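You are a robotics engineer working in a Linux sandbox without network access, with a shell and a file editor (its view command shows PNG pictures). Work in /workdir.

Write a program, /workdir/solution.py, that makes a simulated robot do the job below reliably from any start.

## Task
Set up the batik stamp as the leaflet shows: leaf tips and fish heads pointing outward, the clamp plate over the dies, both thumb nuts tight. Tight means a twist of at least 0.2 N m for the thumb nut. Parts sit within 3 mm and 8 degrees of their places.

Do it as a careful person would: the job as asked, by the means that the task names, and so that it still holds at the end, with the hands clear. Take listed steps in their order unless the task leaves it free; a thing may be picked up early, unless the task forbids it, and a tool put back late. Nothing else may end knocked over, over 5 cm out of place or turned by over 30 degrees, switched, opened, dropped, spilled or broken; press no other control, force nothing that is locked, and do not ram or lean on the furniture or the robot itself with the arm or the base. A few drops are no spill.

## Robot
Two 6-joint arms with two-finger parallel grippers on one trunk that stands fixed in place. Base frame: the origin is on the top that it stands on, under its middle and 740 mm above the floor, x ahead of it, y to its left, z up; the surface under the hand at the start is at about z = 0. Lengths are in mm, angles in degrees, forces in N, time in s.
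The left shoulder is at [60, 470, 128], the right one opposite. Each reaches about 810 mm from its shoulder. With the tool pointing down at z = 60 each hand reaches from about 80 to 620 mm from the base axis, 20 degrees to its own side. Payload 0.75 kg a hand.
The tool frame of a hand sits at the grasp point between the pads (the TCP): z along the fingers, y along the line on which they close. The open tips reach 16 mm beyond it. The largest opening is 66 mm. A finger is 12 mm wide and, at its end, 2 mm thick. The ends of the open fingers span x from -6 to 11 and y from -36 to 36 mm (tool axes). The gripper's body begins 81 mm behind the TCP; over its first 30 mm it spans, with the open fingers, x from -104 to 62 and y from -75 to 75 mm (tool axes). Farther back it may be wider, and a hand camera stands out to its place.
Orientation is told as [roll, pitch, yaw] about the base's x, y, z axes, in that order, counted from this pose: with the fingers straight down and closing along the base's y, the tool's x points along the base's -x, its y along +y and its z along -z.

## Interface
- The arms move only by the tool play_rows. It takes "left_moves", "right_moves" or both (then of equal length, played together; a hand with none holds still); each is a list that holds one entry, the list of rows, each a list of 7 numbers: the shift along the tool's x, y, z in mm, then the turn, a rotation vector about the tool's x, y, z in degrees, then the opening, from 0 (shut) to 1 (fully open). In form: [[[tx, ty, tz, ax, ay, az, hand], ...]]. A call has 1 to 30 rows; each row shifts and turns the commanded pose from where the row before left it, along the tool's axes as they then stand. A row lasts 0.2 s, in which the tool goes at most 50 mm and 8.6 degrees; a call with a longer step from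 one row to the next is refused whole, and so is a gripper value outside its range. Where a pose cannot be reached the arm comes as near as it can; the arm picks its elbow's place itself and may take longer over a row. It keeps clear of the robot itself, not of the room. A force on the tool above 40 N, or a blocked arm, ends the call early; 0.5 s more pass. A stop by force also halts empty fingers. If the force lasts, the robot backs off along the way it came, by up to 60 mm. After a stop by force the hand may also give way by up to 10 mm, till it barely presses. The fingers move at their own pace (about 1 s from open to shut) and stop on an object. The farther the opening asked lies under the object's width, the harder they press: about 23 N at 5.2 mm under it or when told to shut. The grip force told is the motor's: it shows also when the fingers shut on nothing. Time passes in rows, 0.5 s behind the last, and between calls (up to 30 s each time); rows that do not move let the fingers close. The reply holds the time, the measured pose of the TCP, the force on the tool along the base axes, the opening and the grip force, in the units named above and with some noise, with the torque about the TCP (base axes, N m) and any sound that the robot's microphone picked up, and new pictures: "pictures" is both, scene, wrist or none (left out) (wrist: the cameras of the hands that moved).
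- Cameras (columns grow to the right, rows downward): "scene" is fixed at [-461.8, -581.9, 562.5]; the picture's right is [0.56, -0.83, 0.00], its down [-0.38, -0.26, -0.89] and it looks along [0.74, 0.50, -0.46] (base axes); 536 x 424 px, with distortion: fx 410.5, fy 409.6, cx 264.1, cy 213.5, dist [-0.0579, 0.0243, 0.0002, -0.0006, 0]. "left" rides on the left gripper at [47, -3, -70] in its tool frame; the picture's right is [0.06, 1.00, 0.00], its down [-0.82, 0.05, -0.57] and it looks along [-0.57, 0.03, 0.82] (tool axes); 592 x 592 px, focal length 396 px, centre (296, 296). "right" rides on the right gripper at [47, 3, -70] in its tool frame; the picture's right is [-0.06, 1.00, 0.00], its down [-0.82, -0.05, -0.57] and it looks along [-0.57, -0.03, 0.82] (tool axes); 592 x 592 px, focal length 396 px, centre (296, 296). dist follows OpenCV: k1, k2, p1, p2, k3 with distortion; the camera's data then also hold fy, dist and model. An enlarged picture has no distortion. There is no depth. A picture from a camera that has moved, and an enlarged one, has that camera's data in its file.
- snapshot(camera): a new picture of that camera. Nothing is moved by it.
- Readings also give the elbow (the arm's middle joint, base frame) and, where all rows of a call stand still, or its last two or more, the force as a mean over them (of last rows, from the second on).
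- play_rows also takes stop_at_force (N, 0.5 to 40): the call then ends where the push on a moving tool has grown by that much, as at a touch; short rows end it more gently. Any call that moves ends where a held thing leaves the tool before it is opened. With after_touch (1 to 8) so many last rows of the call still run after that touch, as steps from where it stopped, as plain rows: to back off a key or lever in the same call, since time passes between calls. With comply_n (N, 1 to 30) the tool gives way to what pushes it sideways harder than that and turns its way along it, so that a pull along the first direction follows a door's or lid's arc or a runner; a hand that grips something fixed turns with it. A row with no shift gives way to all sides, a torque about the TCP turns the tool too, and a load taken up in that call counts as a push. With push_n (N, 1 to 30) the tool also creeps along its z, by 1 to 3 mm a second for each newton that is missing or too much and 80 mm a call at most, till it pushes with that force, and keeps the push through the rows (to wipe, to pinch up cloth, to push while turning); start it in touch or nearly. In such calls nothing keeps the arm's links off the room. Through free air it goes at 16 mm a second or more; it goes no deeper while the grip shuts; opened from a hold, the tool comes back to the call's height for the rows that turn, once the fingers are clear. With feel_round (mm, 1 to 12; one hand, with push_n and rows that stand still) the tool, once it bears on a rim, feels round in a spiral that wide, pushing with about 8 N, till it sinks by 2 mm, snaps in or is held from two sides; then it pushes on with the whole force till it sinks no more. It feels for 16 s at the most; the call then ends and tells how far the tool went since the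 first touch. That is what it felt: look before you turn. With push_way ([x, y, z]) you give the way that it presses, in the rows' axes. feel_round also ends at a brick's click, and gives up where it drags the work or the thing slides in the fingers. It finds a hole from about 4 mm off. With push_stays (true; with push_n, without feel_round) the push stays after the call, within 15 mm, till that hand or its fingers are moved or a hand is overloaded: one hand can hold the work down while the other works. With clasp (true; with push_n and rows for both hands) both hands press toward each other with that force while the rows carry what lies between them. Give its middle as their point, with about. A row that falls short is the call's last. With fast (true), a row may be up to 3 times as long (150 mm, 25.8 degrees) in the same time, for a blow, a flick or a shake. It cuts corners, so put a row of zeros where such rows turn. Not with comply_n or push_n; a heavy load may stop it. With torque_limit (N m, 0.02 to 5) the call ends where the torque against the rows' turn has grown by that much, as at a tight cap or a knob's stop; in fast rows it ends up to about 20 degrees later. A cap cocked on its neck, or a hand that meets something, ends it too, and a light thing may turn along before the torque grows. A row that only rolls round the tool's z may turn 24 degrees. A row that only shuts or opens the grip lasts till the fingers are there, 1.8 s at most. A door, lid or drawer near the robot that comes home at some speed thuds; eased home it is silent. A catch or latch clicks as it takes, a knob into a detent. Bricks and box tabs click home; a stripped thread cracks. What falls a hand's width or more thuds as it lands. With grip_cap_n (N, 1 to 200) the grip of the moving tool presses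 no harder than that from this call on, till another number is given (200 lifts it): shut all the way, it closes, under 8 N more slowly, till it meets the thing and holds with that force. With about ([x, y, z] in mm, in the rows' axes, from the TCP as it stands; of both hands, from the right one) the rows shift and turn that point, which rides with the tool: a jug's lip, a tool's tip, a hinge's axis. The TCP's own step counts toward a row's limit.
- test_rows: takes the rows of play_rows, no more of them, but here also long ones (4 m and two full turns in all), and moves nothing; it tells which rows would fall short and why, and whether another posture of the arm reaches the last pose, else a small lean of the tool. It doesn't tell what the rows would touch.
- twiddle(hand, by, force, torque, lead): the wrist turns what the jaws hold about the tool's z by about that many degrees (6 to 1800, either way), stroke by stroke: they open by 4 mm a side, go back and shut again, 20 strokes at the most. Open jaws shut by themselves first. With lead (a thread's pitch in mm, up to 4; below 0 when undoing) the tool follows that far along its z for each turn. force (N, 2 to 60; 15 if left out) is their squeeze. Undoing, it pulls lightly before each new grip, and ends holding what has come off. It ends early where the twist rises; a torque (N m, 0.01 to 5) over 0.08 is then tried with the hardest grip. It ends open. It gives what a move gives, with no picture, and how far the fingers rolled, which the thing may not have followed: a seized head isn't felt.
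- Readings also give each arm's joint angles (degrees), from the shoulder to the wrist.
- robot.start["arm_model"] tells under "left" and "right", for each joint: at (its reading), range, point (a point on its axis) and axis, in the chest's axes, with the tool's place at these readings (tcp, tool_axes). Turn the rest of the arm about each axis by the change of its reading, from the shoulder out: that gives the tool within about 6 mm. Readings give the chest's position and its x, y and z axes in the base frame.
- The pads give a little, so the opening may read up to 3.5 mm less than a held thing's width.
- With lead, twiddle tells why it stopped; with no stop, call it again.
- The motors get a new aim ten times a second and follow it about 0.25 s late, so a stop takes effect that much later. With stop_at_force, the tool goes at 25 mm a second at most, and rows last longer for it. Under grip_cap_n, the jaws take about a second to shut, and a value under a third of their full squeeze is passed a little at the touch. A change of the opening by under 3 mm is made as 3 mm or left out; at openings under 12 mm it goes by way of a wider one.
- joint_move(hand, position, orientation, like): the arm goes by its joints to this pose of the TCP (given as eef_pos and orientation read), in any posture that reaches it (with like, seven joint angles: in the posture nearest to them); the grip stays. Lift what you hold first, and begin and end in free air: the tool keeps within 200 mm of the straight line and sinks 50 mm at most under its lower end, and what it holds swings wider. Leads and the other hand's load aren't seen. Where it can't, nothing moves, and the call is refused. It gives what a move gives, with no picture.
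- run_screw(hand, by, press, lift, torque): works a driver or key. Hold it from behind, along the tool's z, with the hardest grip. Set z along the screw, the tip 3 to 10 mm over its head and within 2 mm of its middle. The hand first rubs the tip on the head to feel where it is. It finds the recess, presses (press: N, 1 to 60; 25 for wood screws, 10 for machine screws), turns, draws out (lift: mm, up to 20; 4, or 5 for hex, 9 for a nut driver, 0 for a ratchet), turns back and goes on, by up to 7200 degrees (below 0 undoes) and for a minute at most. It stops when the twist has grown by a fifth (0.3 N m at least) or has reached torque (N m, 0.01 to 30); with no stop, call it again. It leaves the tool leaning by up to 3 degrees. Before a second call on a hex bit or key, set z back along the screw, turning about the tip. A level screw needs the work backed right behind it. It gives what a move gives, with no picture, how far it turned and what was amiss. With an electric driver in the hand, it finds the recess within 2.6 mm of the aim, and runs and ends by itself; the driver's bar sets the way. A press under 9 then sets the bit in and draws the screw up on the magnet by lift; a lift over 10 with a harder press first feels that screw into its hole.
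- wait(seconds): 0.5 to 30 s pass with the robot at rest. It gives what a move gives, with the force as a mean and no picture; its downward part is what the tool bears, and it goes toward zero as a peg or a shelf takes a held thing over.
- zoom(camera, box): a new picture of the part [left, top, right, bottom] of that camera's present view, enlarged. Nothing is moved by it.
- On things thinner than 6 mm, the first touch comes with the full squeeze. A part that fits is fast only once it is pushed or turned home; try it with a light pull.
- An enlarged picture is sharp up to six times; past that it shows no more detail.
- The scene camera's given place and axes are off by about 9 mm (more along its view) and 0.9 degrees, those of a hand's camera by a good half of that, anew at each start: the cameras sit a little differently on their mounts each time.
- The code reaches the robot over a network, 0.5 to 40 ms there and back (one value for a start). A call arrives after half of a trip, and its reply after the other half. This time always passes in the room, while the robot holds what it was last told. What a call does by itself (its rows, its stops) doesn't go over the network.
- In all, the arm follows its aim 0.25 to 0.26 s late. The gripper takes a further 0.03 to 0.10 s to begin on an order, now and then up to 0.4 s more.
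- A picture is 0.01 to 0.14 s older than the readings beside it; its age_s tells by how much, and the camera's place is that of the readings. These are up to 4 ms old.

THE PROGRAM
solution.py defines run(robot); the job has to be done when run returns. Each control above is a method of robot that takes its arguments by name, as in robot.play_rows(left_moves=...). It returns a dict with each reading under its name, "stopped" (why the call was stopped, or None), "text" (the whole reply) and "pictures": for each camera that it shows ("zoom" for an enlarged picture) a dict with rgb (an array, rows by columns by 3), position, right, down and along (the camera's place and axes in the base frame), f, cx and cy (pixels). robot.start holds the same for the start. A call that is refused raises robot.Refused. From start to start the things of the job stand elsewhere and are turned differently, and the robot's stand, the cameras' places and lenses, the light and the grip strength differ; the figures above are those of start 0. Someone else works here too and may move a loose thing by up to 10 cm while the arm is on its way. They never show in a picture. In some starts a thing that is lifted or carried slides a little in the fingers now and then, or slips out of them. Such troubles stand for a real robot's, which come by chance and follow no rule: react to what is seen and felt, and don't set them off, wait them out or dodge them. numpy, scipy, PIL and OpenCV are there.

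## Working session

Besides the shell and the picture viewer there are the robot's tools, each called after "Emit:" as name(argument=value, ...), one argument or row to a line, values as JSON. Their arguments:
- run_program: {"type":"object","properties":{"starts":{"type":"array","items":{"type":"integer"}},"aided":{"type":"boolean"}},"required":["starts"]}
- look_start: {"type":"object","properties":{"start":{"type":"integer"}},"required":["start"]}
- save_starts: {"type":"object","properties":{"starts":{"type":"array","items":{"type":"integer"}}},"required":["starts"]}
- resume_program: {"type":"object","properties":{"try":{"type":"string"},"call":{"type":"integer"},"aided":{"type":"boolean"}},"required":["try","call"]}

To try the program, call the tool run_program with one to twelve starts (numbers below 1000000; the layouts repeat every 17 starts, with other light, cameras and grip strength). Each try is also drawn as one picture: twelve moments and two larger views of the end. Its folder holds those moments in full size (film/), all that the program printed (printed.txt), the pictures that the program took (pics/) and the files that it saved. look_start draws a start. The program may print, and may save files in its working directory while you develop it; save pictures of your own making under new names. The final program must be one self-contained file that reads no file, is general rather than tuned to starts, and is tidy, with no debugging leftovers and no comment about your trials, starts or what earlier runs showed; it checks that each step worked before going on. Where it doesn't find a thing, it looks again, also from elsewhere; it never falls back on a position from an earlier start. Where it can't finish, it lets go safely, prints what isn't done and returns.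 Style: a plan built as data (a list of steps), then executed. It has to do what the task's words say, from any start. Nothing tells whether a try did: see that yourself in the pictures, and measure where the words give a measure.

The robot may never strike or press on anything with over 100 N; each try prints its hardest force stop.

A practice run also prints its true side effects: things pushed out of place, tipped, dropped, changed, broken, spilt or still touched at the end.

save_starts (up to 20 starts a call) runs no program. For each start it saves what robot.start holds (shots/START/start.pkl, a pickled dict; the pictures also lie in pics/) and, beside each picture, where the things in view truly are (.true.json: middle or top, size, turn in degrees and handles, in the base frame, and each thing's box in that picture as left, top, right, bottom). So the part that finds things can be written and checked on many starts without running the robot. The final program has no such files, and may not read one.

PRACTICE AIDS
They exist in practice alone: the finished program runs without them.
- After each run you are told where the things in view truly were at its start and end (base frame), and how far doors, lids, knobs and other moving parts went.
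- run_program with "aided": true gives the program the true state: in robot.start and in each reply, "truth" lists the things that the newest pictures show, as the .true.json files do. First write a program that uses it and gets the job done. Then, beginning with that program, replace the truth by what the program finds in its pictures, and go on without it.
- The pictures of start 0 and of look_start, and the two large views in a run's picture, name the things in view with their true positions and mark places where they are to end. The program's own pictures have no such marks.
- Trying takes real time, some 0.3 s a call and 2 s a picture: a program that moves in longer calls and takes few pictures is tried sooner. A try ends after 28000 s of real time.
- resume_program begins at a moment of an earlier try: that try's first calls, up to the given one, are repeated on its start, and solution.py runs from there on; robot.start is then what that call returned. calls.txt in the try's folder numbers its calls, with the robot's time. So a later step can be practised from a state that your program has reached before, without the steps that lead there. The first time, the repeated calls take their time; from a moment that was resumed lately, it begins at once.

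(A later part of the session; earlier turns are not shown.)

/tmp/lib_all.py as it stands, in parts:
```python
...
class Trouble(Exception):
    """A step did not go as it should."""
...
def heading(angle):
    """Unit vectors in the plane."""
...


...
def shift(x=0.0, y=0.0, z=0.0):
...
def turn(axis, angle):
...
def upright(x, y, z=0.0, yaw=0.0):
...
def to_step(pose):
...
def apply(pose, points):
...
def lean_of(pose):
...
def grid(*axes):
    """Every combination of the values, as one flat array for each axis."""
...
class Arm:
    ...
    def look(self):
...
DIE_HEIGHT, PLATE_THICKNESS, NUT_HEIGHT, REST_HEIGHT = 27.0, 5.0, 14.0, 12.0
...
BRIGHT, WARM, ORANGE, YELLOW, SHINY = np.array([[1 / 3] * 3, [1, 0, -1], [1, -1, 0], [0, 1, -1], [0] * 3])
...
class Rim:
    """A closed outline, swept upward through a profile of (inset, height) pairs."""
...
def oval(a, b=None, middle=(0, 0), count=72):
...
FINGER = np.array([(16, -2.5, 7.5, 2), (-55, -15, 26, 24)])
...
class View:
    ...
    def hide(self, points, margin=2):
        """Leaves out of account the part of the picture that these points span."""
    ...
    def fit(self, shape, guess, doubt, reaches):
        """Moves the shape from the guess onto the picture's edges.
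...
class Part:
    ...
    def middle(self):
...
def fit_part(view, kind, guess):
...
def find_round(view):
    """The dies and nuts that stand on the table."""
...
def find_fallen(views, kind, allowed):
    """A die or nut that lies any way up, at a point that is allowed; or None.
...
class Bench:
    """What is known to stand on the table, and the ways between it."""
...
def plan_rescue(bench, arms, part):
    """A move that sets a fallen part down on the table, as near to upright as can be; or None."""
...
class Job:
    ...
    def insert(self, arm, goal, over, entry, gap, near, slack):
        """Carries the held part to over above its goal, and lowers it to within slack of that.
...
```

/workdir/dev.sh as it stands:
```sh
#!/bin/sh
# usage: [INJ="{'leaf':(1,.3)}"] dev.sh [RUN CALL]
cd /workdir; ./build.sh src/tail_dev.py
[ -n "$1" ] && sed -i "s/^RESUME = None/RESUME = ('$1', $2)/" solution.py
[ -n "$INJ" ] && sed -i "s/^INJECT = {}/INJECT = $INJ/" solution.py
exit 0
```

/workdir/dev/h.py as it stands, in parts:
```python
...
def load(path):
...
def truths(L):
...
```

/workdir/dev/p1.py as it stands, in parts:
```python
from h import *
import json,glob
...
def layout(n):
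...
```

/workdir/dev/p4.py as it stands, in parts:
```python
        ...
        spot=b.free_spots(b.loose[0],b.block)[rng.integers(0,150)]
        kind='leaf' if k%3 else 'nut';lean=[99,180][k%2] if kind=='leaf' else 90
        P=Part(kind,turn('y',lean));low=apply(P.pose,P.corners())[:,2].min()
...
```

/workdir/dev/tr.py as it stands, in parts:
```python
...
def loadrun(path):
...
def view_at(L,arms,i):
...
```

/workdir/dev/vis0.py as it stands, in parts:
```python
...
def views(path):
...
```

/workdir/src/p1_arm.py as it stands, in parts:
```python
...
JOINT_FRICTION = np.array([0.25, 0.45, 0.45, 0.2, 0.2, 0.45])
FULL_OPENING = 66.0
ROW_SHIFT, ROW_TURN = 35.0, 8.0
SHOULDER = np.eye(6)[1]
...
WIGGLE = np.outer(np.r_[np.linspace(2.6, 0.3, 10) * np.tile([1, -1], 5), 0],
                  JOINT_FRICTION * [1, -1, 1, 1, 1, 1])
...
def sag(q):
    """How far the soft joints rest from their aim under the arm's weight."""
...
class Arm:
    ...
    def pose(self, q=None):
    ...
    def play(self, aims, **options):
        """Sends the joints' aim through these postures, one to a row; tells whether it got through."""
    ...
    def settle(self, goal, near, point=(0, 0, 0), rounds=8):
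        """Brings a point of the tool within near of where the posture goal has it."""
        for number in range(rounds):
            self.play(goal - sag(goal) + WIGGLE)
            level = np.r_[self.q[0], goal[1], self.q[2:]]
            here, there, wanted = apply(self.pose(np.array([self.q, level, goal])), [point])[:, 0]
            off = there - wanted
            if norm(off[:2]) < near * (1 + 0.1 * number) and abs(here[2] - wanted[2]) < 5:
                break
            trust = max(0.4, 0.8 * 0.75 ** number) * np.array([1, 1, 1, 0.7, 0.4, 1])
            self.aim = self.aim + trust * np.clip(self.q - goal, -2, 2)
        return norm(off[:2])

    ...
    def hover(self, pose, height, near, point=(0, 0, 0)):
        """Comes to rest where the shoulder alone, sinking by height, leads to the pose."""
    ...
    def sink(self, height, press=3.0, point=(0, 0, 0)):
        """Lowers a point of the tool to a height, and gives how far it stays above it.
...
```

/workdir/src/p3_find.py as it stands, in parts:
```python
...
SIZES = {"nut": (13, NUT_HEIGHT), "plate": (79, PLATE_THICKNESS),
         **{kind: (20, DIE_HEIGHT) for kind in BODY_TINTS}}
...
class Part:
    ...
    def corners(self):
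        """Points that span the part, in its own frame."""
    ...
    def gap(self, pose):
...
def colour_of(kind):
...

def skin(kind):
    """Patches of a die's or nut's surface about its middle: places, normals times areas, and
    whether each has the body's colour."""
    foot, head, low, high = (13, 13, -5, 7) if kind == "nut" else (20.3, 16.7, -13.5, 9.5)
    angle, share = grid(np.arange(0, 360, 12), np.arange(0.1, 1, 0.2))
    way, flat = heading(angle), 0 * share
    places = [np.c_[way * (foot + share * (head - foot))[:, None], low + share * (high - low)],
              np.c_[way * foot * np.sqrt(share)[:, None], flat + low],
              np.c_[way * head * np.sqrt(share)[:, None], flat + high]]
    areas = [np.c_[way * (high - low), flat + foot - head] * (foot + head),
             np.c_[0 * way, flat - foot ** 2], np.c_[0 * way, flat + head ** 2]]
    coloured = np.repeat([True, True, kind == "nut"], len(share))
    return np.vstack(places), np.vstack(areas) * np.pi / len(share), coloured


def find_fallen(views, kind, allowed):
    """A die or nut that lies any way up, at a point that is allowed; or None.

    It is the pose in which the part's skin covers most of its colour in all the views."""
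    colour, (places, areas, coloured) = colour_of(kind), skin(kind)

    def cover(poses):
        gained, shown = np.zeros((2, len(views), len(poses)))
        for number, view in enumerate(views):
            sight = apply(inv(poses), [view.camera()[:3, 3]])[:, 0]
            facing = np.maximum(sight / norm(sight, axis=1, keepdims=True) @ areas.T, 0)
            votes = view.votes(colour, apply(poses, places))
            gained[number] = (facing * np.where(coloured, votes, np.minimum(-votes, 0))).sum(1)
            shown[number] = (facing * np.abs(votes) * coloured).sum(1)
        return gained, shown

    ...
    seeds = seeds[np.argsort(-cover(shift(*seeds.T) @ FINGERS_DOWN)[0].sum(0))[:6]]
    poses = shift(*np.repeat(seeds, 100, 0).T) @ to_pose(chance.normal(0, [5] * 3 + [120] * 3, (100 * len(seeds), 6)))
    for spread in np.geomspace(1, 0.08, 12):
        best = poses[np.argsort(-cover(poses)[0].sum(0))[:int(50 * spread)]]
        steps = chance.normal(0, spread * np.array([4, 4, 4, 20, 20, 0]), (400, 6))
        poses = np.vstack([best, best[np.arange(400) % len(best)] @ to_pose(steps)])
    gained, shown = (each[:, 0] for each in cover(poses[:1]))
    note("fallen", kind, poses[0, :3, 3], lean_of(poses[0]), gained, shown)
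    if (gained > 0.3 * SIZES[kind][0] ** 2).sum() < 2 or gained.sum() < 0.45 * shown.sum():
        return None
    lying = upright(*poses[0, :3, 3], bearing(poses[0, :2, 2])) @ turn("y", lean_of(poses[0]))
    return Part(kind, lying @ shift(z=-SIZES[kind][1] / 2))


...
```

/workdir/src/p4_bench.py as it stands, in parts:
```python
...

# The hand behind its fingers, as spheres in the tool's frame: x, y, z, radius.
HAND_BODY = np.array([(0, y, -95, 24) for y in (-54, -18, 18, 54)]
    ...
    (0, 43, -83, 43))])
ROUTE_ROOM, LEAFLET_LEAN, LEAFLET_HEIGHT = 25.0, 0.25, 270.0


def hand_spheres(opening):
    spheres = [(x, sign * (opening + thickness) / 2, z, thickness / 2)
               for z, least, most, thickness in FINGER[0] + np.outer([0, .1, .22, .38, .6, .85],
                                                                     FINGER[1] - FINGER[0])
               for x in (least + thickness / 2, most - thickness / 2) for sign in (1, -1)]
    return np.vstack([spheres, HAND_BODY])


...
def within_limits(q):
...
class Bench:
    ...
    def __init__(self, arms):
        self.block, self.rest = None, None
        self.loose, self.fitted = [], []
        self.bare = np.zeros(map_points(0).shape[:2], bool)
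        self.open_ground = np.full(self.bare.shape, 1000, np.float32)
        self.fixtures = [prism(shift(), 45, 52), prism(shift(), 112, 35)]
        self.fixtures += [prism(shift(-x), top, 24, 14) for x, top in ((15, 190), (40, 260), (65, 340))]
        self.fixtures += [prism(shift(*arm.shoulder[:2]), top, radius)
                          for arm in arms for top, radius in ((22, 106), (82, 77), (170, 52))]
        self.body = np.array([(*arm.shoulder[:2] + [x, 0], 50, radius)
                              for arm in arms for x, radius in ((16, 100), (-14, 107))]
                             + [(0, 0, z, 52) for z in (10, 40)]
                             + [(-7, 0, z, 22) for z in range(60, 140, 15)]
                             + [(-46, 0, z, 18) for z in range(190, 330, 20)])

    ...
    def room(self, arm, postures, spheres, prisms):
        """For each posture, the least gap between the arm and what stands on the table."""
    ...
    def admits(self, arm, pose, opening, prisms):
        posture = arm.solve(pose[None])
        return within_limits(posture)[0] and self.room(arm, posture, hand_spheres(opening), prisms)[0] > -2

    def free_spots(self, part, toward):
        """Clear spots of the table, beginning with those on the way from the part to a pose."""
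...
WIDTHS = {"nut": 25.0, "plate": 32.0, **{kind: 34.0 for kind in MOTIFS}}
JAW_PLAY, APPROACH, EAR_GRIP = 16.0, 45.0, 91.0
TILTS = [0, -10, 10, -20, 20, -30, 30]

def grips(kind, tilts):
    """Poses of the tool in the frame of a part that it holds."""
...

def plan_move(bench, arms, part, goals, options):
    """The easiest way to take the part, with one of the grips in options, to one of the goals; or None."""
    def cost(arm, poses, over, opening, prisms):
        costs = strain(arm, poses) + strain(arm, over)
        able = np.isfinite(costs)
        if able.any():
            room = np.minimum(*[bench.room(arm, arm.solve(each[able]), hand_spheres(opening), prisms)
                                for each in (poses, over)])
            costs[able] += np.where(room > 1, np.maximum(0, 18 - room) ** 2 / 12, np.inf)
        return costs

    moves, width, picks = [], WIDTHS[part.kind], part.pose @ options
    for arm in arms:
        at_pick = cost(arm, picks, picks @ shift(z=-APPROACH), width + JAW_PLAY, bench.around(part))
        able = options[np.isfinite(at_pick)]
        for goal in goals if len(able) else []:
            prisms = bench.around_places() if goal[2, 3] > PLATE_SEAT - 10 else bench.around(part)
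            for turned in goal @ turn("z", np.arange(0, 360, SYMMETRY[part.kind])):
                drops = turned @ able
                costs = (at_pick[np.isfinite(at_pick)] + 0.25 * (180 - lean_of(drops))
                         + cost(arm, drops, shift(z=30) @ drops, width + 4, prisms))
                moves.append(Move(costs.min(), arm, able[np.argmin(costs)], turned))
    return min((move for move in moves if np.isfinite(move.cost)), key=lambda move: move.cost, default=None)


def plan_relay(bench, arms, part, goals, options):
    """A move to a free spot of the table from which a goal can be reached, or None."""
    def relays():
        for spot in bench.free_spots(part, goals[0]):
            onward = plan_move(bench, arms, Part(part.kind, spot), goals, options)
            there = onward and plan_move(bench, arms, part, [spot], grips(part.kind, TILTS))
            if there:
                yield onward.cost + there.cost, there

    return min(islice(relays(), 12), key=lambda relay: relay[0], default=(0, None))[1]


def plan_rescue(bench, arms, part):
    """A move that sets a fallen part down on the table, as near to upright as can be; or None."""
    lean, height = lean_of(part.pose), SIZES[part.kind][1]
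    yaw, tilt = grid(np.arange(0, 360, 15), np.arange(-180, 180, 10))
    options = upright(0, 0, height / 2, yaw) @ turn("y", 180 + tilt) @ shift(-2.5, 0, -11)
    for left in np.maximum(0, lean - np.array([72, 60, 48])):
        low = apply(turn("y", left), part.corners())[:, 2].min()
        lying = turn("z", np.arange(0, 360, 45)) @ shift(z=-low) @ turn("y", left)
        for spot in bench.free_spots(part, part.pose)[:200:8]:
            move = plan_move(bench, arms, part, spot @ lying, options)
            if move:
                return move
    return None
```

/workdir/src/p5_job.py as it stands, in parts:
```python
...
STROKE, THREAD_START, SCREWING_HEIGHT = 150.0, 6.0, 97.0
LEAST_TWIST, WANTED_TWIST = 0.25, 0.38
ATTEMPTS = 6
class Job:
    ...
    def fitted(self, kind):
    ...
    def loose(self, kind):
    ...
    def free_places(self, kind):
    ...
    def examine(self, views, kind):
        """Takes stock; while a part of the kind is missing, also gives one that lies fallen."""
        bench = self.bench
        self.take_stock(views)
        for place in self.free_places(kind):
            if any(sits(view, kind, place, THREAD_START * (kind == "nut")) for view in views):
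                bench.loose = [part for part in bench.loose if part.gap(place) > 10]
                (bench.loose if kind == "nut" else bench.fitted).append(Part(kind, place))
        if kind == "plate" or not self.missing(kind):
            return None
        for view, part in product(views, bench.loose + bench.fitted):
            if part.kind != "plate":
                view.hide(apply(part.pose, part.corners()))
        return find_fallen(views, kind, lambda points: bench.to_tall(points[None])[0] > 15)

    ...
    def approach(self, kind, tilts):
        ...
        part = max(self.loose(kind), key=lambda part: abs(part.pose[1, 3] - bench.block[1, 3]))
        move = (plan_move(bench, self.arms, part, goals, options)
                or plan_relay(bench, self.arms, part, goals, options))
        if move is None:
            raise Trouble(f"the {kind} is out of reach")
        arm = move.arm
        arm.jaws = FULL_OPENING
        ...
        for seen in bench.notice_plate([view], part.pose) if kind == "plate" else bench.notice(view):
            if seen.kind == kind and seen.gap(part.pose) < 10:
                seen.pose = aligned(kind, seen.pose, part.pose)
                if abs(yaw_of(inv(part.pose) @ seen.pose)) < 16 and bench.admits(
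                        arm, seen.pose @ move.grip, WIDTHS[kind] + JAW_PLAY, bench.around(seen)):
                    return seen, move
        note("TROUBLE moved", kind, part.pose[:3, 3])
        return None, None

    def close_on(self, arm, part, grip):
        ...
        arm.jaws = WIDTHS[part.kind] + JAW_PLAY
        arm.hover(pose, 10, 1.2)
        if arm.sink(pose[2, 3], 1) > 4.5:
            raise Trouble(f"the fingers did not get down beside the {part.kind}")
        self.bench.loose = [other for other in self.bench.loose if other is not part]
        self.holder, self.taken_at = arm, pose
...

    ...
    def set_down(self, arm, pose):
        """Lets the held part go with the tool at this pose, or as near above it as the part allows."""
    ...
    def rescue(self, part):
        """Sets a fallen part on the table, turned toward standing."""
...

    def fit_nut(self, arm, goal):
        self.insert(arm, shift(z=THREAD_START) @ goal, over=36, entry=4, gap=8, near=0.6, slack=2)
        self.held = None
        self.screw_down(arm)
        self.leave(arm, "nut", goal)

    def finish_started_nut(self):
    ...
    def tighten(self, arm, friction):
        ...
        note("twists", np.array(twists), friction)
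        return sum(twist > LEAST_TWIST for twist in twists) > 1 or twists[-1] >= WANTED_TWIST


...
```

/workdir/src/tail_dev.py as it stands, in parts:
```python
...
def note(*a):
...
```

View /tmp/a.png

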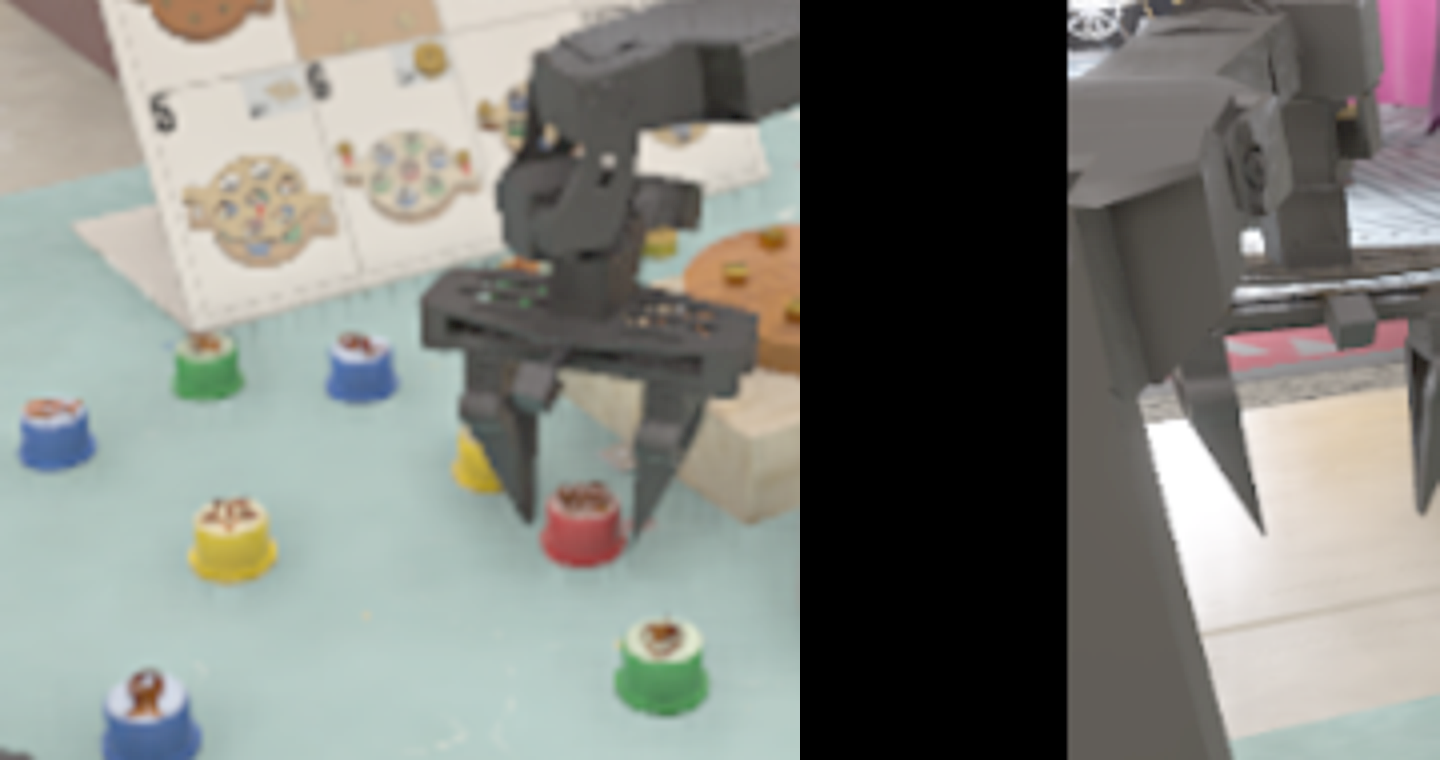

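```bash
cd /workdir && cp -r src /tmp/src_033 && python - <<'E'
import re
def sub(f,a,b):
    s=open(f).read(); assert s.count(a)==1,(f,a,s.count(a)); open(f,'w').write(s.replace(a,b))
f='src/p1_arm.py'
sub(f,'''            self.play(goal - sag(goal) + WIGGLE)
''','''            self.play(goal - sag(goal) + WIGGLE)
            if norm(self.force) > BLOCKING_FORCE:
                raise Trouble(f"something is in the way of the {self.side} hand")
''')
sub(f,'''FULL_OPENING = 66.0
''','''FULL_OPENING, BLOCKING_FORCE = 66.0, 22.0
''')
f='src/p4_bench.py'
sub(f,'''def hand_spheres(opening):
    spheres = [(x, sign * (opening + thickness) / 2, z, thickness / 2)
               for z, least, most, thickness in FINGER[0] + np.outer([0, .1, .22, .38, .6, .85],
                                                                     FINGER[1] - FINGER[0])
               for x in (least + thickness / 2, most - thickness / 2) for sign in (1, -1)]
''','''def hand_spheres(opening):
    sections = np.linspace(FINGER[0], KNUCKLE, 11)[[0, 1, 2, 4, 6, 8, 10]]
    spheres = [(x, sign * (opening + thickness) / 2, z, thickness / 2)
               for z, least, most, thickness in sections for sign in (1, -1)
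               for x in np.linspace(least + thickness / 2, most - thickness / 2, 2 + (z < 0))]
''')
sub(f,'''# The hand behind its fingers, as''','''# The widest cross section of a finger, given as in FINGER.
KNUCKLE = (-48, -30, 30, 24)
# The hand behind its fingers, as''')
sub(f,'''        self.loose, self.fitted = [], []
''','''        self.loose, self.fitted, self.failed_grips = [], [], []
''')
sub(f,'''            costs[able] += np.where(room > 1, np.maximum(0, 18 - room) ** 2 / 12, np.inf)
''','''            tight = np.maximum(0, 18 - room) ** 2 / 12 + 12 * np.maximum(0, 6 - room)
            costs[able] += np.where(room > 0, tight, np.inf)
''')
sub(f,'''        able = options[np.isfinite(at_pick)]
''','''        for failed in bench.failed_grips:
            at_pick += 100 * (norm(to_step(inv(failed) @ picks), axis=1) < 35)
        able = options[np.isfinite(at_pick)]
''')
sub(f,'''    """A move to a free spot of the table from which a goal can be reached, or None."""
    def relays():
        for spot in bench.free_spots(part, goals[0]):
            onward = plan_move(bench, arms, Part(part.kind, spot), goals, options)
            there = onward and plan_move(bench, arms, part, [spot], grips(part.kind, TILTS))
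            if there:
                yield onward.cost + there.cost, there

    return min(islice(relays(), 12), key=lambda relay: relay[0], default=(0, None))[1]
''','''    """A move to a free spot of the table, with the cost of going on from there to a goal; or None."""
    def relays():
        for spot in bench.free_spots(part, goals[0])[:150]:
            onward = plan_move(bench, arms, Part(part.kind, spot), goals, options)
            there = onward and plan_move(bench, arms, part, [spot], grips(part.kind, TILTS))
            if there:
                there.cost += onward.cost + RELAY_COST
                yield there

    return cheapest(islice(relays(), 12))
''')
sub(f,'''    return min((move for move in moves if np.isfinite(move.cost)), key=lambda move: move.cost, default=None)
''','''    return cheapest(moves)
''')
sub(f,'''def plan_move(bench''','''def cheapest(moves):
    return min((move for move in moves if move and np.isfinite(move.cost)),
               key=lambda move: move.cost, default=None)


def plan_move(bench''')
sub(f,'''JAW_PLAY, APPROACH, EAR_GRIP = 16.0, 45.0, 91.0
''','''JAW_PLAY, APPROACH, EAR_GRIP, RELAY_COST = 16.0, 45.0, 91.0, 45.0
''')
sub(f,'''    yaw, tilt = grid(np.arange(0, 360, 15), np.arange(-180, 180, 10))
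    options = upright(0, 0, height / 2, yaw) @ turn("y", 180 + tilt) @ shift(-2.5, 0, -11)
    for left in np.maximum(0, lean - np.array([72, 60, 48])):
        low = apply(turn("y", left), part.corners())[:, 2].min()
        lying = turn("z", np.arange(0, 360, 45)) @ shift(z=-low) @ turn("y", left)
        for spot in bench.free_spots(part, part.pose)[:200:8]:
            move = plan_move(bench, arms, part, spot @ lying, options)
            if move:
                return move
    return None
''','''    yaw, tilt = grid(np.arange(0, 360, 15), np.arange(-180, 180, 10))
    by_sides = upright(0, 0, height / 2, yaw) @ turn("y", 180 + tilt) @ shift(-2.5, 0, -11)
    yaw, side, depth = grid(np.arange(0, 360, 10), [90, -90], [11, 11 + 0.7 * radius])
    by_ends = upright(0, 0, height / 2, yaw) @ turn("x", side) @ shift(-2.5, 0, -depth)
    moves = []
    for righting, options in ((72, by_sides), (60, by_sides), (48, by_sides), (0, by_sides), (0, by_ends)):
        lying = turn("y", max(0, lean - righting))
        lying = turn("z", np.arange(0, 360, 45)) @ shift(z=-apply(lying, part.corners())[:, 2].min()) @ lying
        spots = bench.free_spots(part, part.pose)[:200:8]
        move = next(filter(None, (plan_move(bench, arms, part, spot @ lying, options) for spot in spots)), None)
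        if move:
            move.cost += 20 * len(moves) + RELAY_COST * (righting == 0)
            moves.append(move)
    return cheapest(moves)
''')
sub(f,'''    lean, height = lean_of(part.pose), SIZES[part.kind][1]
''','''    lean, (radius, height) = lean_of(part.pose), SIZES[part.kind]
''')
f='src/p5_job.py'
sub(f,'''        move = (plan_move(bench, self.arms, part, goals, options)
                or plan_relay(bench, self.arms, part, goals, options))
''','''        move = plan_move(bench, self.arms, part, goals, options)
        if move is None or move.cost > RELAY_COST:
            move = cheapest([move, plan_relay(bench, self.arms, part, goals, options)])
''')
sub(f,'''            if seen.kind == kind and seen.gap(part.pose) < 10:
''','''            if seen.kind == kind and seen.gap(part.pose) < 10:
                if kind == "nut" and shows_boss(view, seen.pose):
                    bench.loose.remove(seen)
                    self.rescue(Part(kind, seen.pose @ shift(z=NUT_HEIGHT) @ turn("y", 180)))
                    break
''')
sub(f,'''        arm.hover(pose, 10, 1.2)
        if arm.sink(pose[2, 3], 1) > 4.5:
            raise Trouble(f"the fingers did not get down beside the {part.kind}")
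''','''        self.bench.failed_grips.append(pose)
        arm.hover(pose, 10, 1.2)
        if arm.sink(pose[2, 3], 1) > 4.5:
            raise Trouble(f"the fingers did not get down beside the {part.kind}")
        self.bench.failed_grips.pop()
''')
sub(f,'''            if part.kind != "plate":
                view.hide''','''            if colour_of(part.kind) == colour_of(kind):
                view.hide''')
sub(f,'''LEAST_TWIST, WANTED_TWIST = 0.25, 0.38''','''LEAST_TWIST, WANTED_TWIST = 0.22, 0.38''')
sub(f,'''        return sum(twist > LEAST_TWIST for twist in twists) > 1 or twists[-1] >= WANTED_TWIST''',
'''        return np.median(sorted(twists)[-4:]) > LEAST_TWIST or twists[-1] >= WANTED_TWIST''')
f='src/p3_find.py'
s=open(f).read()
a=s.index('def skin(kind)');b=s.index('def find_fallen')
s=s[:a]+'''def shows_boss(view, pose):
    """Whether the nut at this pose is upside down, with the boss of its underside on top."""
    rim = Rim(oval(8), [(0, NUT_HEIGHT)], SHINY, 0.8, side=1)
    match = view.fit([rim], pose, [0.7, 0.7] + [0.01] * 4, [5, 3])
    note("boss", match.found, match.share)
    return match.share > 0.4


def skin(kind):
    """Patches of a die's or nut's surface about its middle: places, normals times areas, and
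    whether each has the body's colour."""
    profile = np.array([(0, 0), (8, 0), (8, 3), (13, 3), (13, 14), (0, 14)] if kind == "nut" else
                       [(0, 0), (20, 0), (20, 4), (17, 4), (17, 23), (0, 24)], float)
    runs = np.diff(profile, axis=0)
    counts = np.int32(np.ceil(norm(runs, axis=1) / 4))
    rings = [(start + run * (ring + 0.5) / count, run / count)
             for start, run, count in zip(profile, runs, counts) for ring in range(count)]
    radius, z, outward, upward = np.repeat(np.reshape(rings, (-1, 4)), 30, 0).T
    way = heading(12.0 * np.arange(len(radius)))
    places = np.c_[way * radius[:, None], z - SIZES[kind][1] / 2]
    areas = np.c_[way * upward[:, None], -outward] * radius[:, None] * np.radians(12)
    return places, areas, z < 23


'''+s[b:]
open(f,'w').write(s)
sub(f,'''            facing = np.maximum(sight / norm(sight, axis=1, keepdims=True) @ areas.T, 0)
''','''            facing = np.maximum(sight / norm(sight, axis=1, keepdims=True) ** 3 @ areas.T, 0) * view.focal ** 2
''')
sub(f,'''    if (gained > 0.3 * SIZES[kind][0] ** 2).sum() < 2 or''','''    if (gained > SIZES[kind][0] ** 2).sum() < 2 or''')
sub(f,'''    It is the pose in which the part's skin covers most of its colour in all the views."""''','''    It is the pose in which the part's skin covers most pixels of its colour in all the views."""''')
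E
cd dev && ls && sed -i 's/^from h import \*/from h import */' p1.py && cat > p2.py <<'E'
from p1 import *
LIB.note=lambda *a:None
for n in range(17):
    arms,b=layout(n);t=time.time();out=[]
    if b.block is None: continue
    J=Job.__new__(Job);J.arms=arms;J.bench=b
    for kind in ['flower','leaf','fish','plate','nut']:
        for p in sorted([p for p in b.loose if p.kind==kind],key=lambda p:-abs(p.pose[1,3]-b.block[1,3])):
            goals=J.free_places(kind);tl=grips(kind,[0] if kind=='nut' else TILTS)
            m=plan_move(b,arms,p,goals,tl);pre=''
            if m is None or m.cost>RELAY_COST:
                r=cheapest([m,plan_relay(b,arms,p,goals,tl)])
                if r is None: out.append('%s(%d,%d):NONE'%(kind,*p.pose[:2,3]));b.loose.remove(p);b.fitted.append(Part(kind,goals[0]));continue
                if r is not m:
                    pre='[%s(%d,%d)%s%d/%d>(%d,%d)]'%(m and int(m.cost),*p.pose[:2,3],r.arm.side[0].upper(),r.cost,round(180-lean_of(r.grip)),*r.goal[:2,3]);p.pose=r.goal
                    m=plan_move(b,arms,p,goals,tl)
            b.loose.remove(p)
            out.append(pre+'%s%s%d/%d'%(kind[:2],m.arm.side[0].upper(),m.cost,round(180-lean_of(m.grip))))
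            b.fitted.append(Part(kind,m.goal))
    print(n,b.block[:2,3],' '.join(out),round(time.time()-t,1))
E
python p2.py
```

```text
an1.py
an2.py
an3.py
an4.py
an5.py
b1.py
b2.py
b3.py
b4.py
base0.py
base1.py
block1.pkl
c1.py
cal.pkl
d1.py
d2.py
die1.pkl
err1.pkl
ev.py
f1.py
fitblock.py
fitdie.py
h.py
j1.py
j2.py
kin0.py
n1.py
p1.py
p2.py
p3.py
p4.py
pl.py
plot.py
sw.py
sw2.py
sw3.py
sw4.py
sw5.py
tr.py
tt.py
v1.py
vis0.py
0 [ 275. -100.] flL5/20 leL2/10 leL14/30 leR0/0 fiL9/20 fiL17/20 fiR32/20 plR2/10 nuR36/0 nuR0/0 0.6
1 [225. -50.] flR0/0 leL1/0 leL3/10 leL5/20 fiL9/20 fiL10/20 fiR11/0 plR2/10 nuR0/0 0.7
2 [275.   0.] flL3/10 leL0/0 leL0/0 leL1/0 fiL9/20 fiL11/0 fiL15/10 plR2/10 nuR0/0 0.6
3 [ 175. -100.] flR1/0 leL0/0 leR15/10 leR2/0 fiL14/30 fiL14/20 fiR16/20 plR2/10 nuR10/0 nuR0/0 0.6
4 [ 275. -100.] flR5/20 leL5/20 leL14/30 leR0/0 fiL9/20 fiL14/30 fiR13/10 plR2/10 nuR0/0 nuR0/0 0.6
5 [175.   0.] flL0/0 leL6/0 leL0/0 leL0/0 fiL9/20 fiL11/0 fiL11/0 plR2/10 nuL15/0 nuR0/0 0.7
6 [275.   0.] flL0/0 leL0/0 leL0/0 leL1/0 fiL9/20 fiL9/20 fiL16/10 plR2/10 nuR1/0 [None(405,-113)R45/0>(140,-20)]nuL0/0 3.8
7 [ 225. -100.] flL5/20 leL0/0 leR2/10 leR0/0 fiL13/20 fiR13/0 fiR9/20 plR3/10 nuR0/0 nuR0/0 0.8
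8 [ 175. -100.] flL3/10 leL1/0 leL8/30 leR2/10 fiL9/20 fiR11/0 fiR10/20 plR3/0 nuR1/0 nuR0/0 0.7
9 [ 275. -100.] flR0/0 leL2/10 leR17/30 leR7/20 fiL9/20 fiL14/30 plR2/10 nuR0/0 nuR0/0 0.6
10 [ 275. -100.] flL5/20 leL5/10 leL14/30 leR0/0 fiL10/20 fiR10/20 plR2/10 [None(171,-394)R50/20>(280,-320)]nuR0/0 nuR0/0 2.4
11 [225. -50.] flR0/0 leL0/0 leL3/10 leL5/20 fiL11/0 fiL9/20 fiR11/0 plR3/10 [None(59,-349)R60/30>(180,-260)]nuR0/0 nuR1/0 2.5
12 [ 275. -100.] flL5/20 leL2/10 leR0/0 leR2/0 fiL9/20 fiL19/10 fiR16/10 plR2/10 [49(130,-345)R48/10>(220,-280)]nuR0/0 nuR0/0 2.5
13 [175.   0.] flL0/0 leL0/0 leL0/0 leL0/0 fiL9/20 fiL12/0 fiR10/20 plR2/10 nuR2/0 [None(16,-238)R45/0>(320,0)]nuL0/0 4.7
14 [275. -50.] flL2/10 leL0/0 leL6/20 leL10/20 fiL9/20 fiL13/0 fiR11/0 plR2/10 nuR0/0 nuR7/0 0.6
15 [225. -50.] flL3/10 leL1/0 leL3/10 leR3/0 fiL9/20 fiL11/0 fiR11/10 plR3/10 nuR0/0 nuR1/0 0.5
16 [ 275. -100.] flL6/20 leL2/10 leL15/30 leR0/0 fiL9/20 fiL15/30 fiR9/20 plR2/10 nuR0/0 nuR0/0 0.4
```

```bash
cd /workdir/dev && cat > /tmp/s3.py <<'E'
import sys,glob; sys.path.insert(0,'/workdir/dev')
from tr import *
N=[];LIB.note=lambda *a:N.append(a)
for p in sorted(glob.glob('/workdir/runs/027*')+glob.glob('/workdir/runs/033*')):
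    L,arms,S=loadrun(p);out=[]
    for i,(n,k,r) in enumerate(L):
        if i<200 or isinstance(r,str) or not r.get('pictures'):continue
        s=list(r['pictures'])[0]
        if r[s+'_eef_pos'][2]>90 or r[s+'_opening']<60 or not any('nut' in t['name'] and t['centre'][2]<15 for t in r['truth']):continue
        v=view_at(L,arms,i)
        for P in find_round(v):
            if P.kind=='nut' and norm(P.pose[:2,3]-v.arm.pose()[:2,3])<35:
                b=shows_boss(v,P.pose);out.append('%d:%s%.2f'%(i,'!' if b else '',N[-1][2]))
    print(p[-11:],out)
E
python /tmp/s3.py; grep -h "fallen" ../runs/033_start{39,40,41,42}/notes.txt | grep -v TROUBLE | cut -c1-60; cat f1.py | head -30
```

```text
027_start22 ['251:0.00']
027_start23 ['243:0.00', '311:0.00', '332:0.00']
121 fallen leaf [334.49 103.66   1.3 ] 121.55 [495.16   0.  
128 fallen leaf [349.84 154.64  -6.57] 109.40 [   0.   1383.
154 fallen leaf [334.82 123.67  17.54] 108.37 [   0.    747.
161 fallen leaf [335.17 126.35  13.16] 101.37 [ 894.07  697.
225 fallen leaf [ 276.2  -104.56   84.57] 26.78 [654.68 520.
232 fallen leaf [ 276.84 -104.36   83.73] 29.24 [655.05 545.
374 fallen fish [ 267.72 -139.74   83.5 ] 22.74 [570.77 618.
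381 fallen fish [ 267.64 -139.3    85.6 ] 22.22 [448.37 577.
217 fallen fish [188.6  -64.62  65.1 ] 100.02 [573.72 797.1 
224 fallen fish [190.83 -64.3   78.33] 92.52 [698.56 784.22 
231 fallen fish [189.1  -66.07  67.85] 98.23 [631.19 751.83 
238 fallen fish [190.22 -65.39  78.66] 94.52 [714.48 758.44 
245 fallen fish [189.61 -65.61  67.1 ] 96.57 [626.79 780.3  
252 fallen fish [190.49 -64.17  77.72] 94.12 [656.56 806.09 
259 fallen fish [189.52 -65.5   68.08] 97.27 [610.42 793.74 
266 fallen fish [190.91 -63.4   75.07] 93.00 [666.17 795.87 
273 fallen fish [181.9  -58.66  74.32] 108.90 [643.78 711.22
280 fallen fish [189.91 -65.9   79.52] 92.39 [641.62 761.76 
from h import *
ims=[]
for st,s in((25,'left'),(33,'right'),(21,'left')):
    arms,views,B,things=loadcal(st)
    vs=[v for v in views if v.arm.side==s];v=vs[0];A=v.arm
    mean=np.float32(np.clip(np.mean([x.rgb for x in vs],0)*3,0,255))
    x,z=np.meshgrid(np.arange(-50,40,.15),np.arange(-70,25,.15))
    P=np.dstack([x,33+0*x,z])
    im=np.uint8(sample(mean,v.project(apply(inv(A.mount()),P)))).copy()
    for a in range(-50,40,10): cv2.line(im,(int((a+50)/.15),0),(int((a+50)/.15),700),(255,0,0) if a==0 else (0,120,255))
    for a in range(-70,25,10): cv2.line(im,(0,int((a+70)/.15)),(700,int((a+70)/.15)),(255,0,0) if a==0 else (0,120,255))
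    ims.append(im)
    im=np.uint8(mean).copy()
    F=[(16,-2.5,7,2),(-14,-11,14,10),(-39,-18,21,17),(-54,-22,30,20)]
    for sg in(1,-1):
      for j in(1,2):
        for o in(0,1):
            uv=v.project(apply(inv(A.mount()),np.array([(f[j],sg*(33+o*f[3]),f[0]) for f in F],float)))
            cv2.polylines(im,[np.int32(uv)],False,(255,0,0))
    ims.append(im)
tile(ims[::2]+ims[1::2],3,'/tmp/m.png')Traceback (most recent call last):
  File "/tmp/s3.py", line 13, in <module>
    b=shows_boss(v,P.pose);out.append('%d:%s%.2f'%(i,'!' if b else '',N[-1][2]))
  File "/tmp/lib_all.py", line 734, in shows_boss
    match = view.fit([rim], pose, [0.7, 0.7] + [0.01] * 4, [5, 3])
  File "/tmp/lib_all.py", line 558, in fit
    rows = rows[self.shows(self.project(apply(place, rows[:, :3]))[None])[0]]
                ~~~~~~~~~~^^^^^^^^^^^^^^^^^^^^^^^^^^^^^^^^^^^^^^^^^^^^^^^
  File "/tmp/lib_all.py", line 510, in shows
    return sample(self.clear, pixels) == 255
           ~~~~~~^^^^^^^^^^^^^^^^^^^^
  File "/tmp/lib_all.py", line 454, in sample
    return cv2.remap(image, np.float32(pixels), None, cv2.INTER_LINEAR, borderMode=cv2.BORDER_CONSTANT)
           ~~~~~~~~~^^^^^^^^^^^^^^^^^^^^^^^^^^^^^^^^^^^^^^^^^^^^^^^^^^^^^^^^^^^^^^^^^^^^^^^^^^^^^^^^^^^
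cv2.error: OpenCV(4.12.0) /io/opencv/modules/imgproc/src/imgwarp.cpp:1703: error: (-215:Assertion failed) !_map1.empty() in function 'remap'
```

```bash
cd /workdir && python - <<'E'
def sub(f,a,b):
    s=open(f).read(); assert s.count(a)==1,(f,a,s.count(a)); open(f,'w').write(s.replace(a,b))
f='src/p5_job.py'
sub(f,'''                if kind == "nut" and shows_boss(view, seen.pose):
                    bench.loose.remove(seen)
                    self.rescue(Part(kind, seen.pose @ shift(z=NUT_HEIGHT) @ turn("y", 180)))
                    break
''','')
sub(f,'''    def fit_nut(self, arm, goal):
''','''    def fit_nut(self, arm, goal):
        if shows_boss(arm.look(), arm.pose() @ self.held.pose):
            self.set_down(arm, self.taken_at)
            self.rescue(Part("nut", shift(*self.last_seen[:2], NUT_HEIGHT) @ turn("y", 180)))
            return
''')
E
cd dev; cat > /tmp/s3.py <<'E'
import sys,glob,re; sys.path.insert(0,'/workdir/dev')
from tr import *
N=[];LIB.note=lambda *a:N.append(a)
for p in sorted(glob.glob('/workdir/runs/027*')+glob.glob('/workdir/runs/033*')):
    L,arms,S=loadrun(p);out=[]
    for l in open(p+'/notes.txt'):
        m=re.match(r'(\d+) hold nut \S+ \[[^\]]*\] \[([^\]]*)\]',l)
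        if not m: continue
        i=int(m.group(1));v=view_at(L,arms,i)
        if v.arm.pose()[2,3]>90: continue
        P=fit_part(v,'nut',upright(*apply(v.arm.pose(),[np.array(m.group(2).split(),float)])[0]))
        if P is None: out.append('none');continue
        b=shows_boss(v,P);out.append('%d:%s%.2f'%(i,'!' if b else '',N[-1][2]))
    print(p[-11:],out)
E
python /tmp/s3.py
cat > /tmp/s4.py <<'E'
import sys,glob,re; sys.path.insert(0,'/workdir/dev')
from tr import *
N=[];LIB.note=lambda *a:N.append(a)
for run,c,kind in (('033_start41',154,'leaf'),('033_start41',161,'leaf'),('033_start41',225,'leaf'),('033_start41',232,'leaf'),('033_start41',381,'fish'),('033_start42',217,'fish'),('033_start42',224,'fish'),('033_start42',273,'fish'),('033_start38',530,'nut')):
    L,arms,S=loadrun(run)
    snaps=pickle.load(open('/workdir/runs/%s/snaps.pkl'%run,'rb'));sn=snaps[max(k for k in snaps if k<c)]
    vs=[view_at(L,arms,i) for i in range(c-5,c+1) if L[i][2].get('pictures')]
    tb=[t for t in truths(L) if 'block' in t['name']][0];off=S['block'][:3,3]-np.r_[tb['centre'][:2],0]
    T=[t for t in L[c][2]['truth'] if kind in t['name']]
    for v in vs:
        for t in T:
            if t['tilt']<2: v.hide(apply(shift(*(t['centre']+off-[0,0,SIZES[kind][1]/2])),Part(kind,None).corners()))
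    t0=time.time();F=find_fallen(vs,kind,lambda p:p[:,0]<450)
    print(run,c,F and (F.middle(),round(lean_of(F.pose))),[(t['centre']+off,t['tilt']) for t in T if t['tilt']>2],N[-1][4:],round(time.time()-t0,1))
    if run=='033_start42' and F:
        b=Bench(list(arms.values()));b.block,b.rest,b.open_ground=S['block'],S['rest'],S['ground'];b.fitted=[Part(*p) for p in S['fitted']];b.loose=[Part(*p) for p in S['loose']]
        t0=time.time();m=plan_rescue(b,list(arms.values()),F);print('   ',m and (m.cost,m.arm.side,lean_of(m.goal),(F.pose@m.grip)[:3].round(2).tolist()),time.time()-t0)
E
python /tmp/s4.py
```

```text
027_start22 ['259:0.00']
027_start23 ['251:0.00', '318:0.15', '320:0.00', '325:0.00', '341:0.00']
027_start27 ['248:0.00', '250:0.00', '253:0.00', '266:0.04', '326:0.04']
027_start28 ['252:0.00', '254:0.00', '257:0.00', '260:0.00', '262:0.00', '264:0.00', '279:0.22', '344:0.04']
027_start30 ['251:0.03', '309:0.00', '311:0.00', '314:0.00', '327:0.04']
027_start34 []
027_start35 ['261:0.00', '263:0.00', '266:0.00', '278:0.00', '344:0.04']
027_start36 ['247:0.00', '319:0.11']
033_start37 []
033_start38 ['332:0.14', '417:0.11', '436:!0.68', '560:!0.93']
033_start39 ['325:0.18', '421:0.00']
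033_start41 154 None [(array([333.79, 125.  ,  18.  ]), 99)] (array([631.1,   0. ,   0. ]), array([637.84,   0.  ,   0.  ])) 1.4
033_start41 161 (array([334.68, 125.73,  17.13]), 101) [(array([333.79, 125.  ,  18.  ]), 99)] (array([4333.72, 3299.31, 5386.84]), array([4770.69, 3546.38, 5625.84])) 1.2
033_start41 225 (array([ 277.14, -104.66,   86.83]), 26) [(array([ 275.79, -104.  ,   86.  ]), 23)] (array([3652.14, 2766.04, 1441.51]), array([4752.  , 4221.2 , 3039.59])) 1.1
033_start41 232 (array([ 276.41, -104.56,   82.12]), 30) [(array([ 275.79, -104.  ,   86.  ]), 23)] (array([2874.91, 1804.9 ,  551.45]), array([3939.26, 3277.21, 2466.95])) 1.1
033_start41 381 (array([ 267.94, -139.11,   86.92]), 21) [(array([ 266.79, -140.  ,   85.  ]), 19)] (array([1681.99, 2391.4 , 1127.82]), array([3274.22, 3580.29, 2380.19])) 1.1
033_start42 217 (array([183.93, -63.13,  84.77]), 97) [(array([184.67, -62.56,  86.  ]), 91)] (array([4461.52, 5245.09, 5310.38]), array([4920.63, 5767.7 , 6733.68])) 0.8
    None 1.7369511127471924
033_start42 224 (array([182.57, -62.73,  85.33]), 86) [(array([184.67, -62.56,  86.  ]), 91)] (array([4403.8 , 3908.66, 5426.55]), array([5191.67, 4682.72, 5989.81])) 1.0
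    (np.float64(111.02202870603665), 'right', np.float64(85.5876120391762), [[-0.06, -1.0, -0.08, 184.65], [-1.0, 0.06, 0.0, -60.35], [-0.0, 0.08, -1.0, 110.25]]) 1.934335470199585
033_start42 273 (array([184.3 , -63.03,  84.86]), 98) [(array([184.67, -62.56,  86.  ]), 91)] (array([4391.8 , 5168.41, 5024.19]), array([4845.08, 5796.1 , 6659.05])) 1.0
    None 2.5532867908477783
033_start38 530 (array([270.79,   2.57,  81.1 ]), 49) [(array([272.66,   1.68,  82.  ]), 180)] (array([2074.39, 1934.98, 2243.81]), array([2496.34, 2400.35, 2758.87])) 1.2Traceback (most recent call last):
  File "/tmp/s3.py", line 13, in <module>
    b=shows_boss(v,P);out.append('%d:%s%.2f'%(i,'!' if b else '',N[-1][2]))
  File "/tmp/lib_all.py", line 734, in shows_boss
    match = view.fit([rim], pose, [0.7, 0.7] + [0.01] * 4, [5, 3])
  File "/tmp/lib_all.py", line 558, in fit
    rows = rows[self.shows(self.project(apply(place, rows[:, :3]))[None])[0]]
                ~~~~~~~~~~^^^^^^^^^^^^^^^^^^^^^^^^^^^^^^^^^^^^^^^^^^^^^^^
  File "/tmp/lib_all.py", line 510, in shows
    return sample(self.clear, pixels) == 255
           ~~~~~~^^^^^^^^^^^^^^^^^^^^
  File "/tmp/lib_all.py", line 454, in sample
    return cv2.remap(image, np.float32(pixels), None, cv2.INTER_LINEAR, borderMode=cv2.BORDER_CONSTANT)
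           ~~~~~~~~~^^^^^^^^^^^^^^^^^^^^^^^^^^^^^^^^^^^^^^^^^^^^^^^^^^^^^^^^^^^^^^^^^^^^^^^^^^^^^^^^^^^
cv2.error: OpenCV(4.12.0) /io/opencv/modules/imgproc/src/imgwarp.cpp:1703: error: (-215:Assertion failed) !_map1.empty() in function 'remap'
```

```bash
cd /workdir && python - <<'E'
def sub(f,a,b):
    s=open(f).read(); assert s.count(a)==1,(f,a,s.count(a)); open(f,'w').write(s.replace(a,b))
sub('src/p3_find.py','return match.share > 0.4\n','return match.share > 0.45\n')
sub('src/p3_find.py','gained.sum() < 0.45 * shown.sum()','gained.sum() < 0.35 * shown.sum()')
sub('src/p4_bench.py','np.where(room > 0, tight, np.inf)','np.where(room > LEAST_ROOM, tight, np.inf)')
sub('src/p4_bench.py','''        return within_limits(posture)[0] and self.room(arm, posture, hand_spheres(opening), prisms)[0] > -2
''','''        room = self.room(arm, posture, hand_spheres(opening), prisms)
        return within_limits(posture)[0] and room[0] > LEAST_ROOM - 1
''')
sub('src/p4_bench.py','ROUTE_ROOM, LEAFLET_LEAN, LEAFLET_HEIGHT = 25.0, 0.25, 270.0','ROUTE_ROOM, LEAST_ROOM, LEAFLET_LEAN, LEAFLET_HEIGHT = 25.0, -2.0, 0.25, 270.0')
E
cd dev; python /tmp/s4.py | grep -A1 start42 | cut -c1-200; sed -i "s/lean=\[99,180\]\[k%2\] if kind=='leaf' else 90/lean=[99,180][k%2] if kind=='leaf' else [90,180][k%2]/" p4.py; python p4.py; cd ..; ./dev.sh; grep -n "^INJECT" solution.py
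```

```text
033_start42 217 (array([183.93, -63.13,  84.77]), 97) [(array([184.67, -62.56,  86.  ]), 91)] (array([4461.52, 5245.09, 5310.38]), array([4920.63, 5767.7 , 6733.68])) 1.0
    None 2.175225019454956
033_start42 224 (array([182.57, -62.73,  85.33]), 86) [(array([184.67, -62.56,  86.  ]), 91)] (array([4403.8 , 3908.66, 5426.55]), array([5191.67, 4682.72, 5989.81])) 1.0
    (np.float64(111.02202870603665), 'right', np.float64(85.5876120391762), [[-0.06, -1.0, -0.08, 184.65], [-1.0, 0.06, 0.0, -60.35], [-0.0, 0.08, -1.0, 110.25]]) 2.0861387252807617
033_start42 273 (array([184.3 , -63.03,  84.86]), 98) [(array([184.67, -62.56,  86.  ]), 91)] (array([4391.8 , 5168.41, 5024.19]), array([4845.08, 5796.1 , 6659.05])) 1.0
    None 2.0251340866088867
0 n90>18/c26 l180>108/c7 l99>26/c30 n180>108/c8 l99>26/c8 l180>119/c31 n90>18/c22 l180>108/c11 l99>26/c17 n180>108/c7 l99>26/c16 l180>108/c9 n90>18/c8 l180>108/c9 15
1 n90>90/c176 l180>132/c41 l99>50/c32 n180>108/c8 l99>26/c8 l180>119/c15 n90>42/c16 l180>119/c10 l99>50/c15 n180>108/c8 l99>39/c45 l180>180/c70 n90>29/c31 l180>108/c38 27
5 n90>42/c31 l180>108/c8 l99>26/c8 n180>108/c8 l99>39/c39 l180>108/c11 n90>29/c10 l180>108/c7 l99>50/c98 n180>108/c8 l99>39/c30 l180>108/c8 n90>18/c9 l180>108/c8 19
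13 n90>29/c7 l180>108/c7 l99>26/c8 n180>108/c8 l99>26/c20 l180>108/c8 n90>29/c33 l180>108/c8 l99>26/c8 n180>108/c16 l99>26/c8 l180>108/c8 n90>18/c15 l180>108/c7 16
1564:INJECT = {}
```

```bash
cd /workdir && python - <<'E'
def sub(f,a,b):
    s=open(f).read(); assert s.count(a)==1,(f,a,s.count(a)); open(f,'w').write(s.replace(a,b))
f='src/p4_bench.py'
sub(f,'''    yaw, side, depth = grid(np.arange(0, 360, 10), [90, -90], [11, 11 + 0.7 * radius])
    by_ends = upright(0, 0, height / 2, yaw) @ turn("x", side) @ shift(-2.5, 0, -depth)
    moves = []
    for righting, options in ((72, by_sides), (60, by_sides), (48, by_sides), (0, by_sides), (0, by_ends)):
''','''    yaw, side = grid(np.arange(0, 360, 10), [90, -90])
    by_ends = upright(0, 0, height / 2, yaw) @ turn("x", side) @ shift(-2.5, 0, -11)
    moves = []
    for righting, options in [(72, by_sides), (60, by_sides), (48, by_sides), (0, by_sides),
                              (0, by_ends), (0, by_ends @ shift(z=-0.8 * radius))]:
''')
E
cd dev; python /tmp/s4.py | grep -A1 start42 | grep -v start | cut -c1-200; cd ..; ./dev.sh
```

```text
    (np.float64(163.6438174113308), 'right', np.float64(96.57350780623273), [[-0.01, -0.99, 0.14, 180.28], [-0.87, 0.07, 0.49, -74.23], [-0.5, -0.11, -0.86, 109.24]]) 2.238523483276367
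    (np.float64(82.20720179001137), 'right', np.float64(85.5876120391762), [[-0.06, -1.0, -0.08, 184.8], [-1.0, 0.06, 0.0, -60.36], [-0.0, 0.08, -1.0, 112.25]]) 2.049182176589966
    (np.float64(172.06311210617056), 'right', np.float64(97.98428382018506), [[0.01, -0.99, 0.15, 180.11], [-0.87, 0.07, 0.49, -74.1], [-0.5, -0.14, -0.86, 109.25]]) 2.2162842750549316
```

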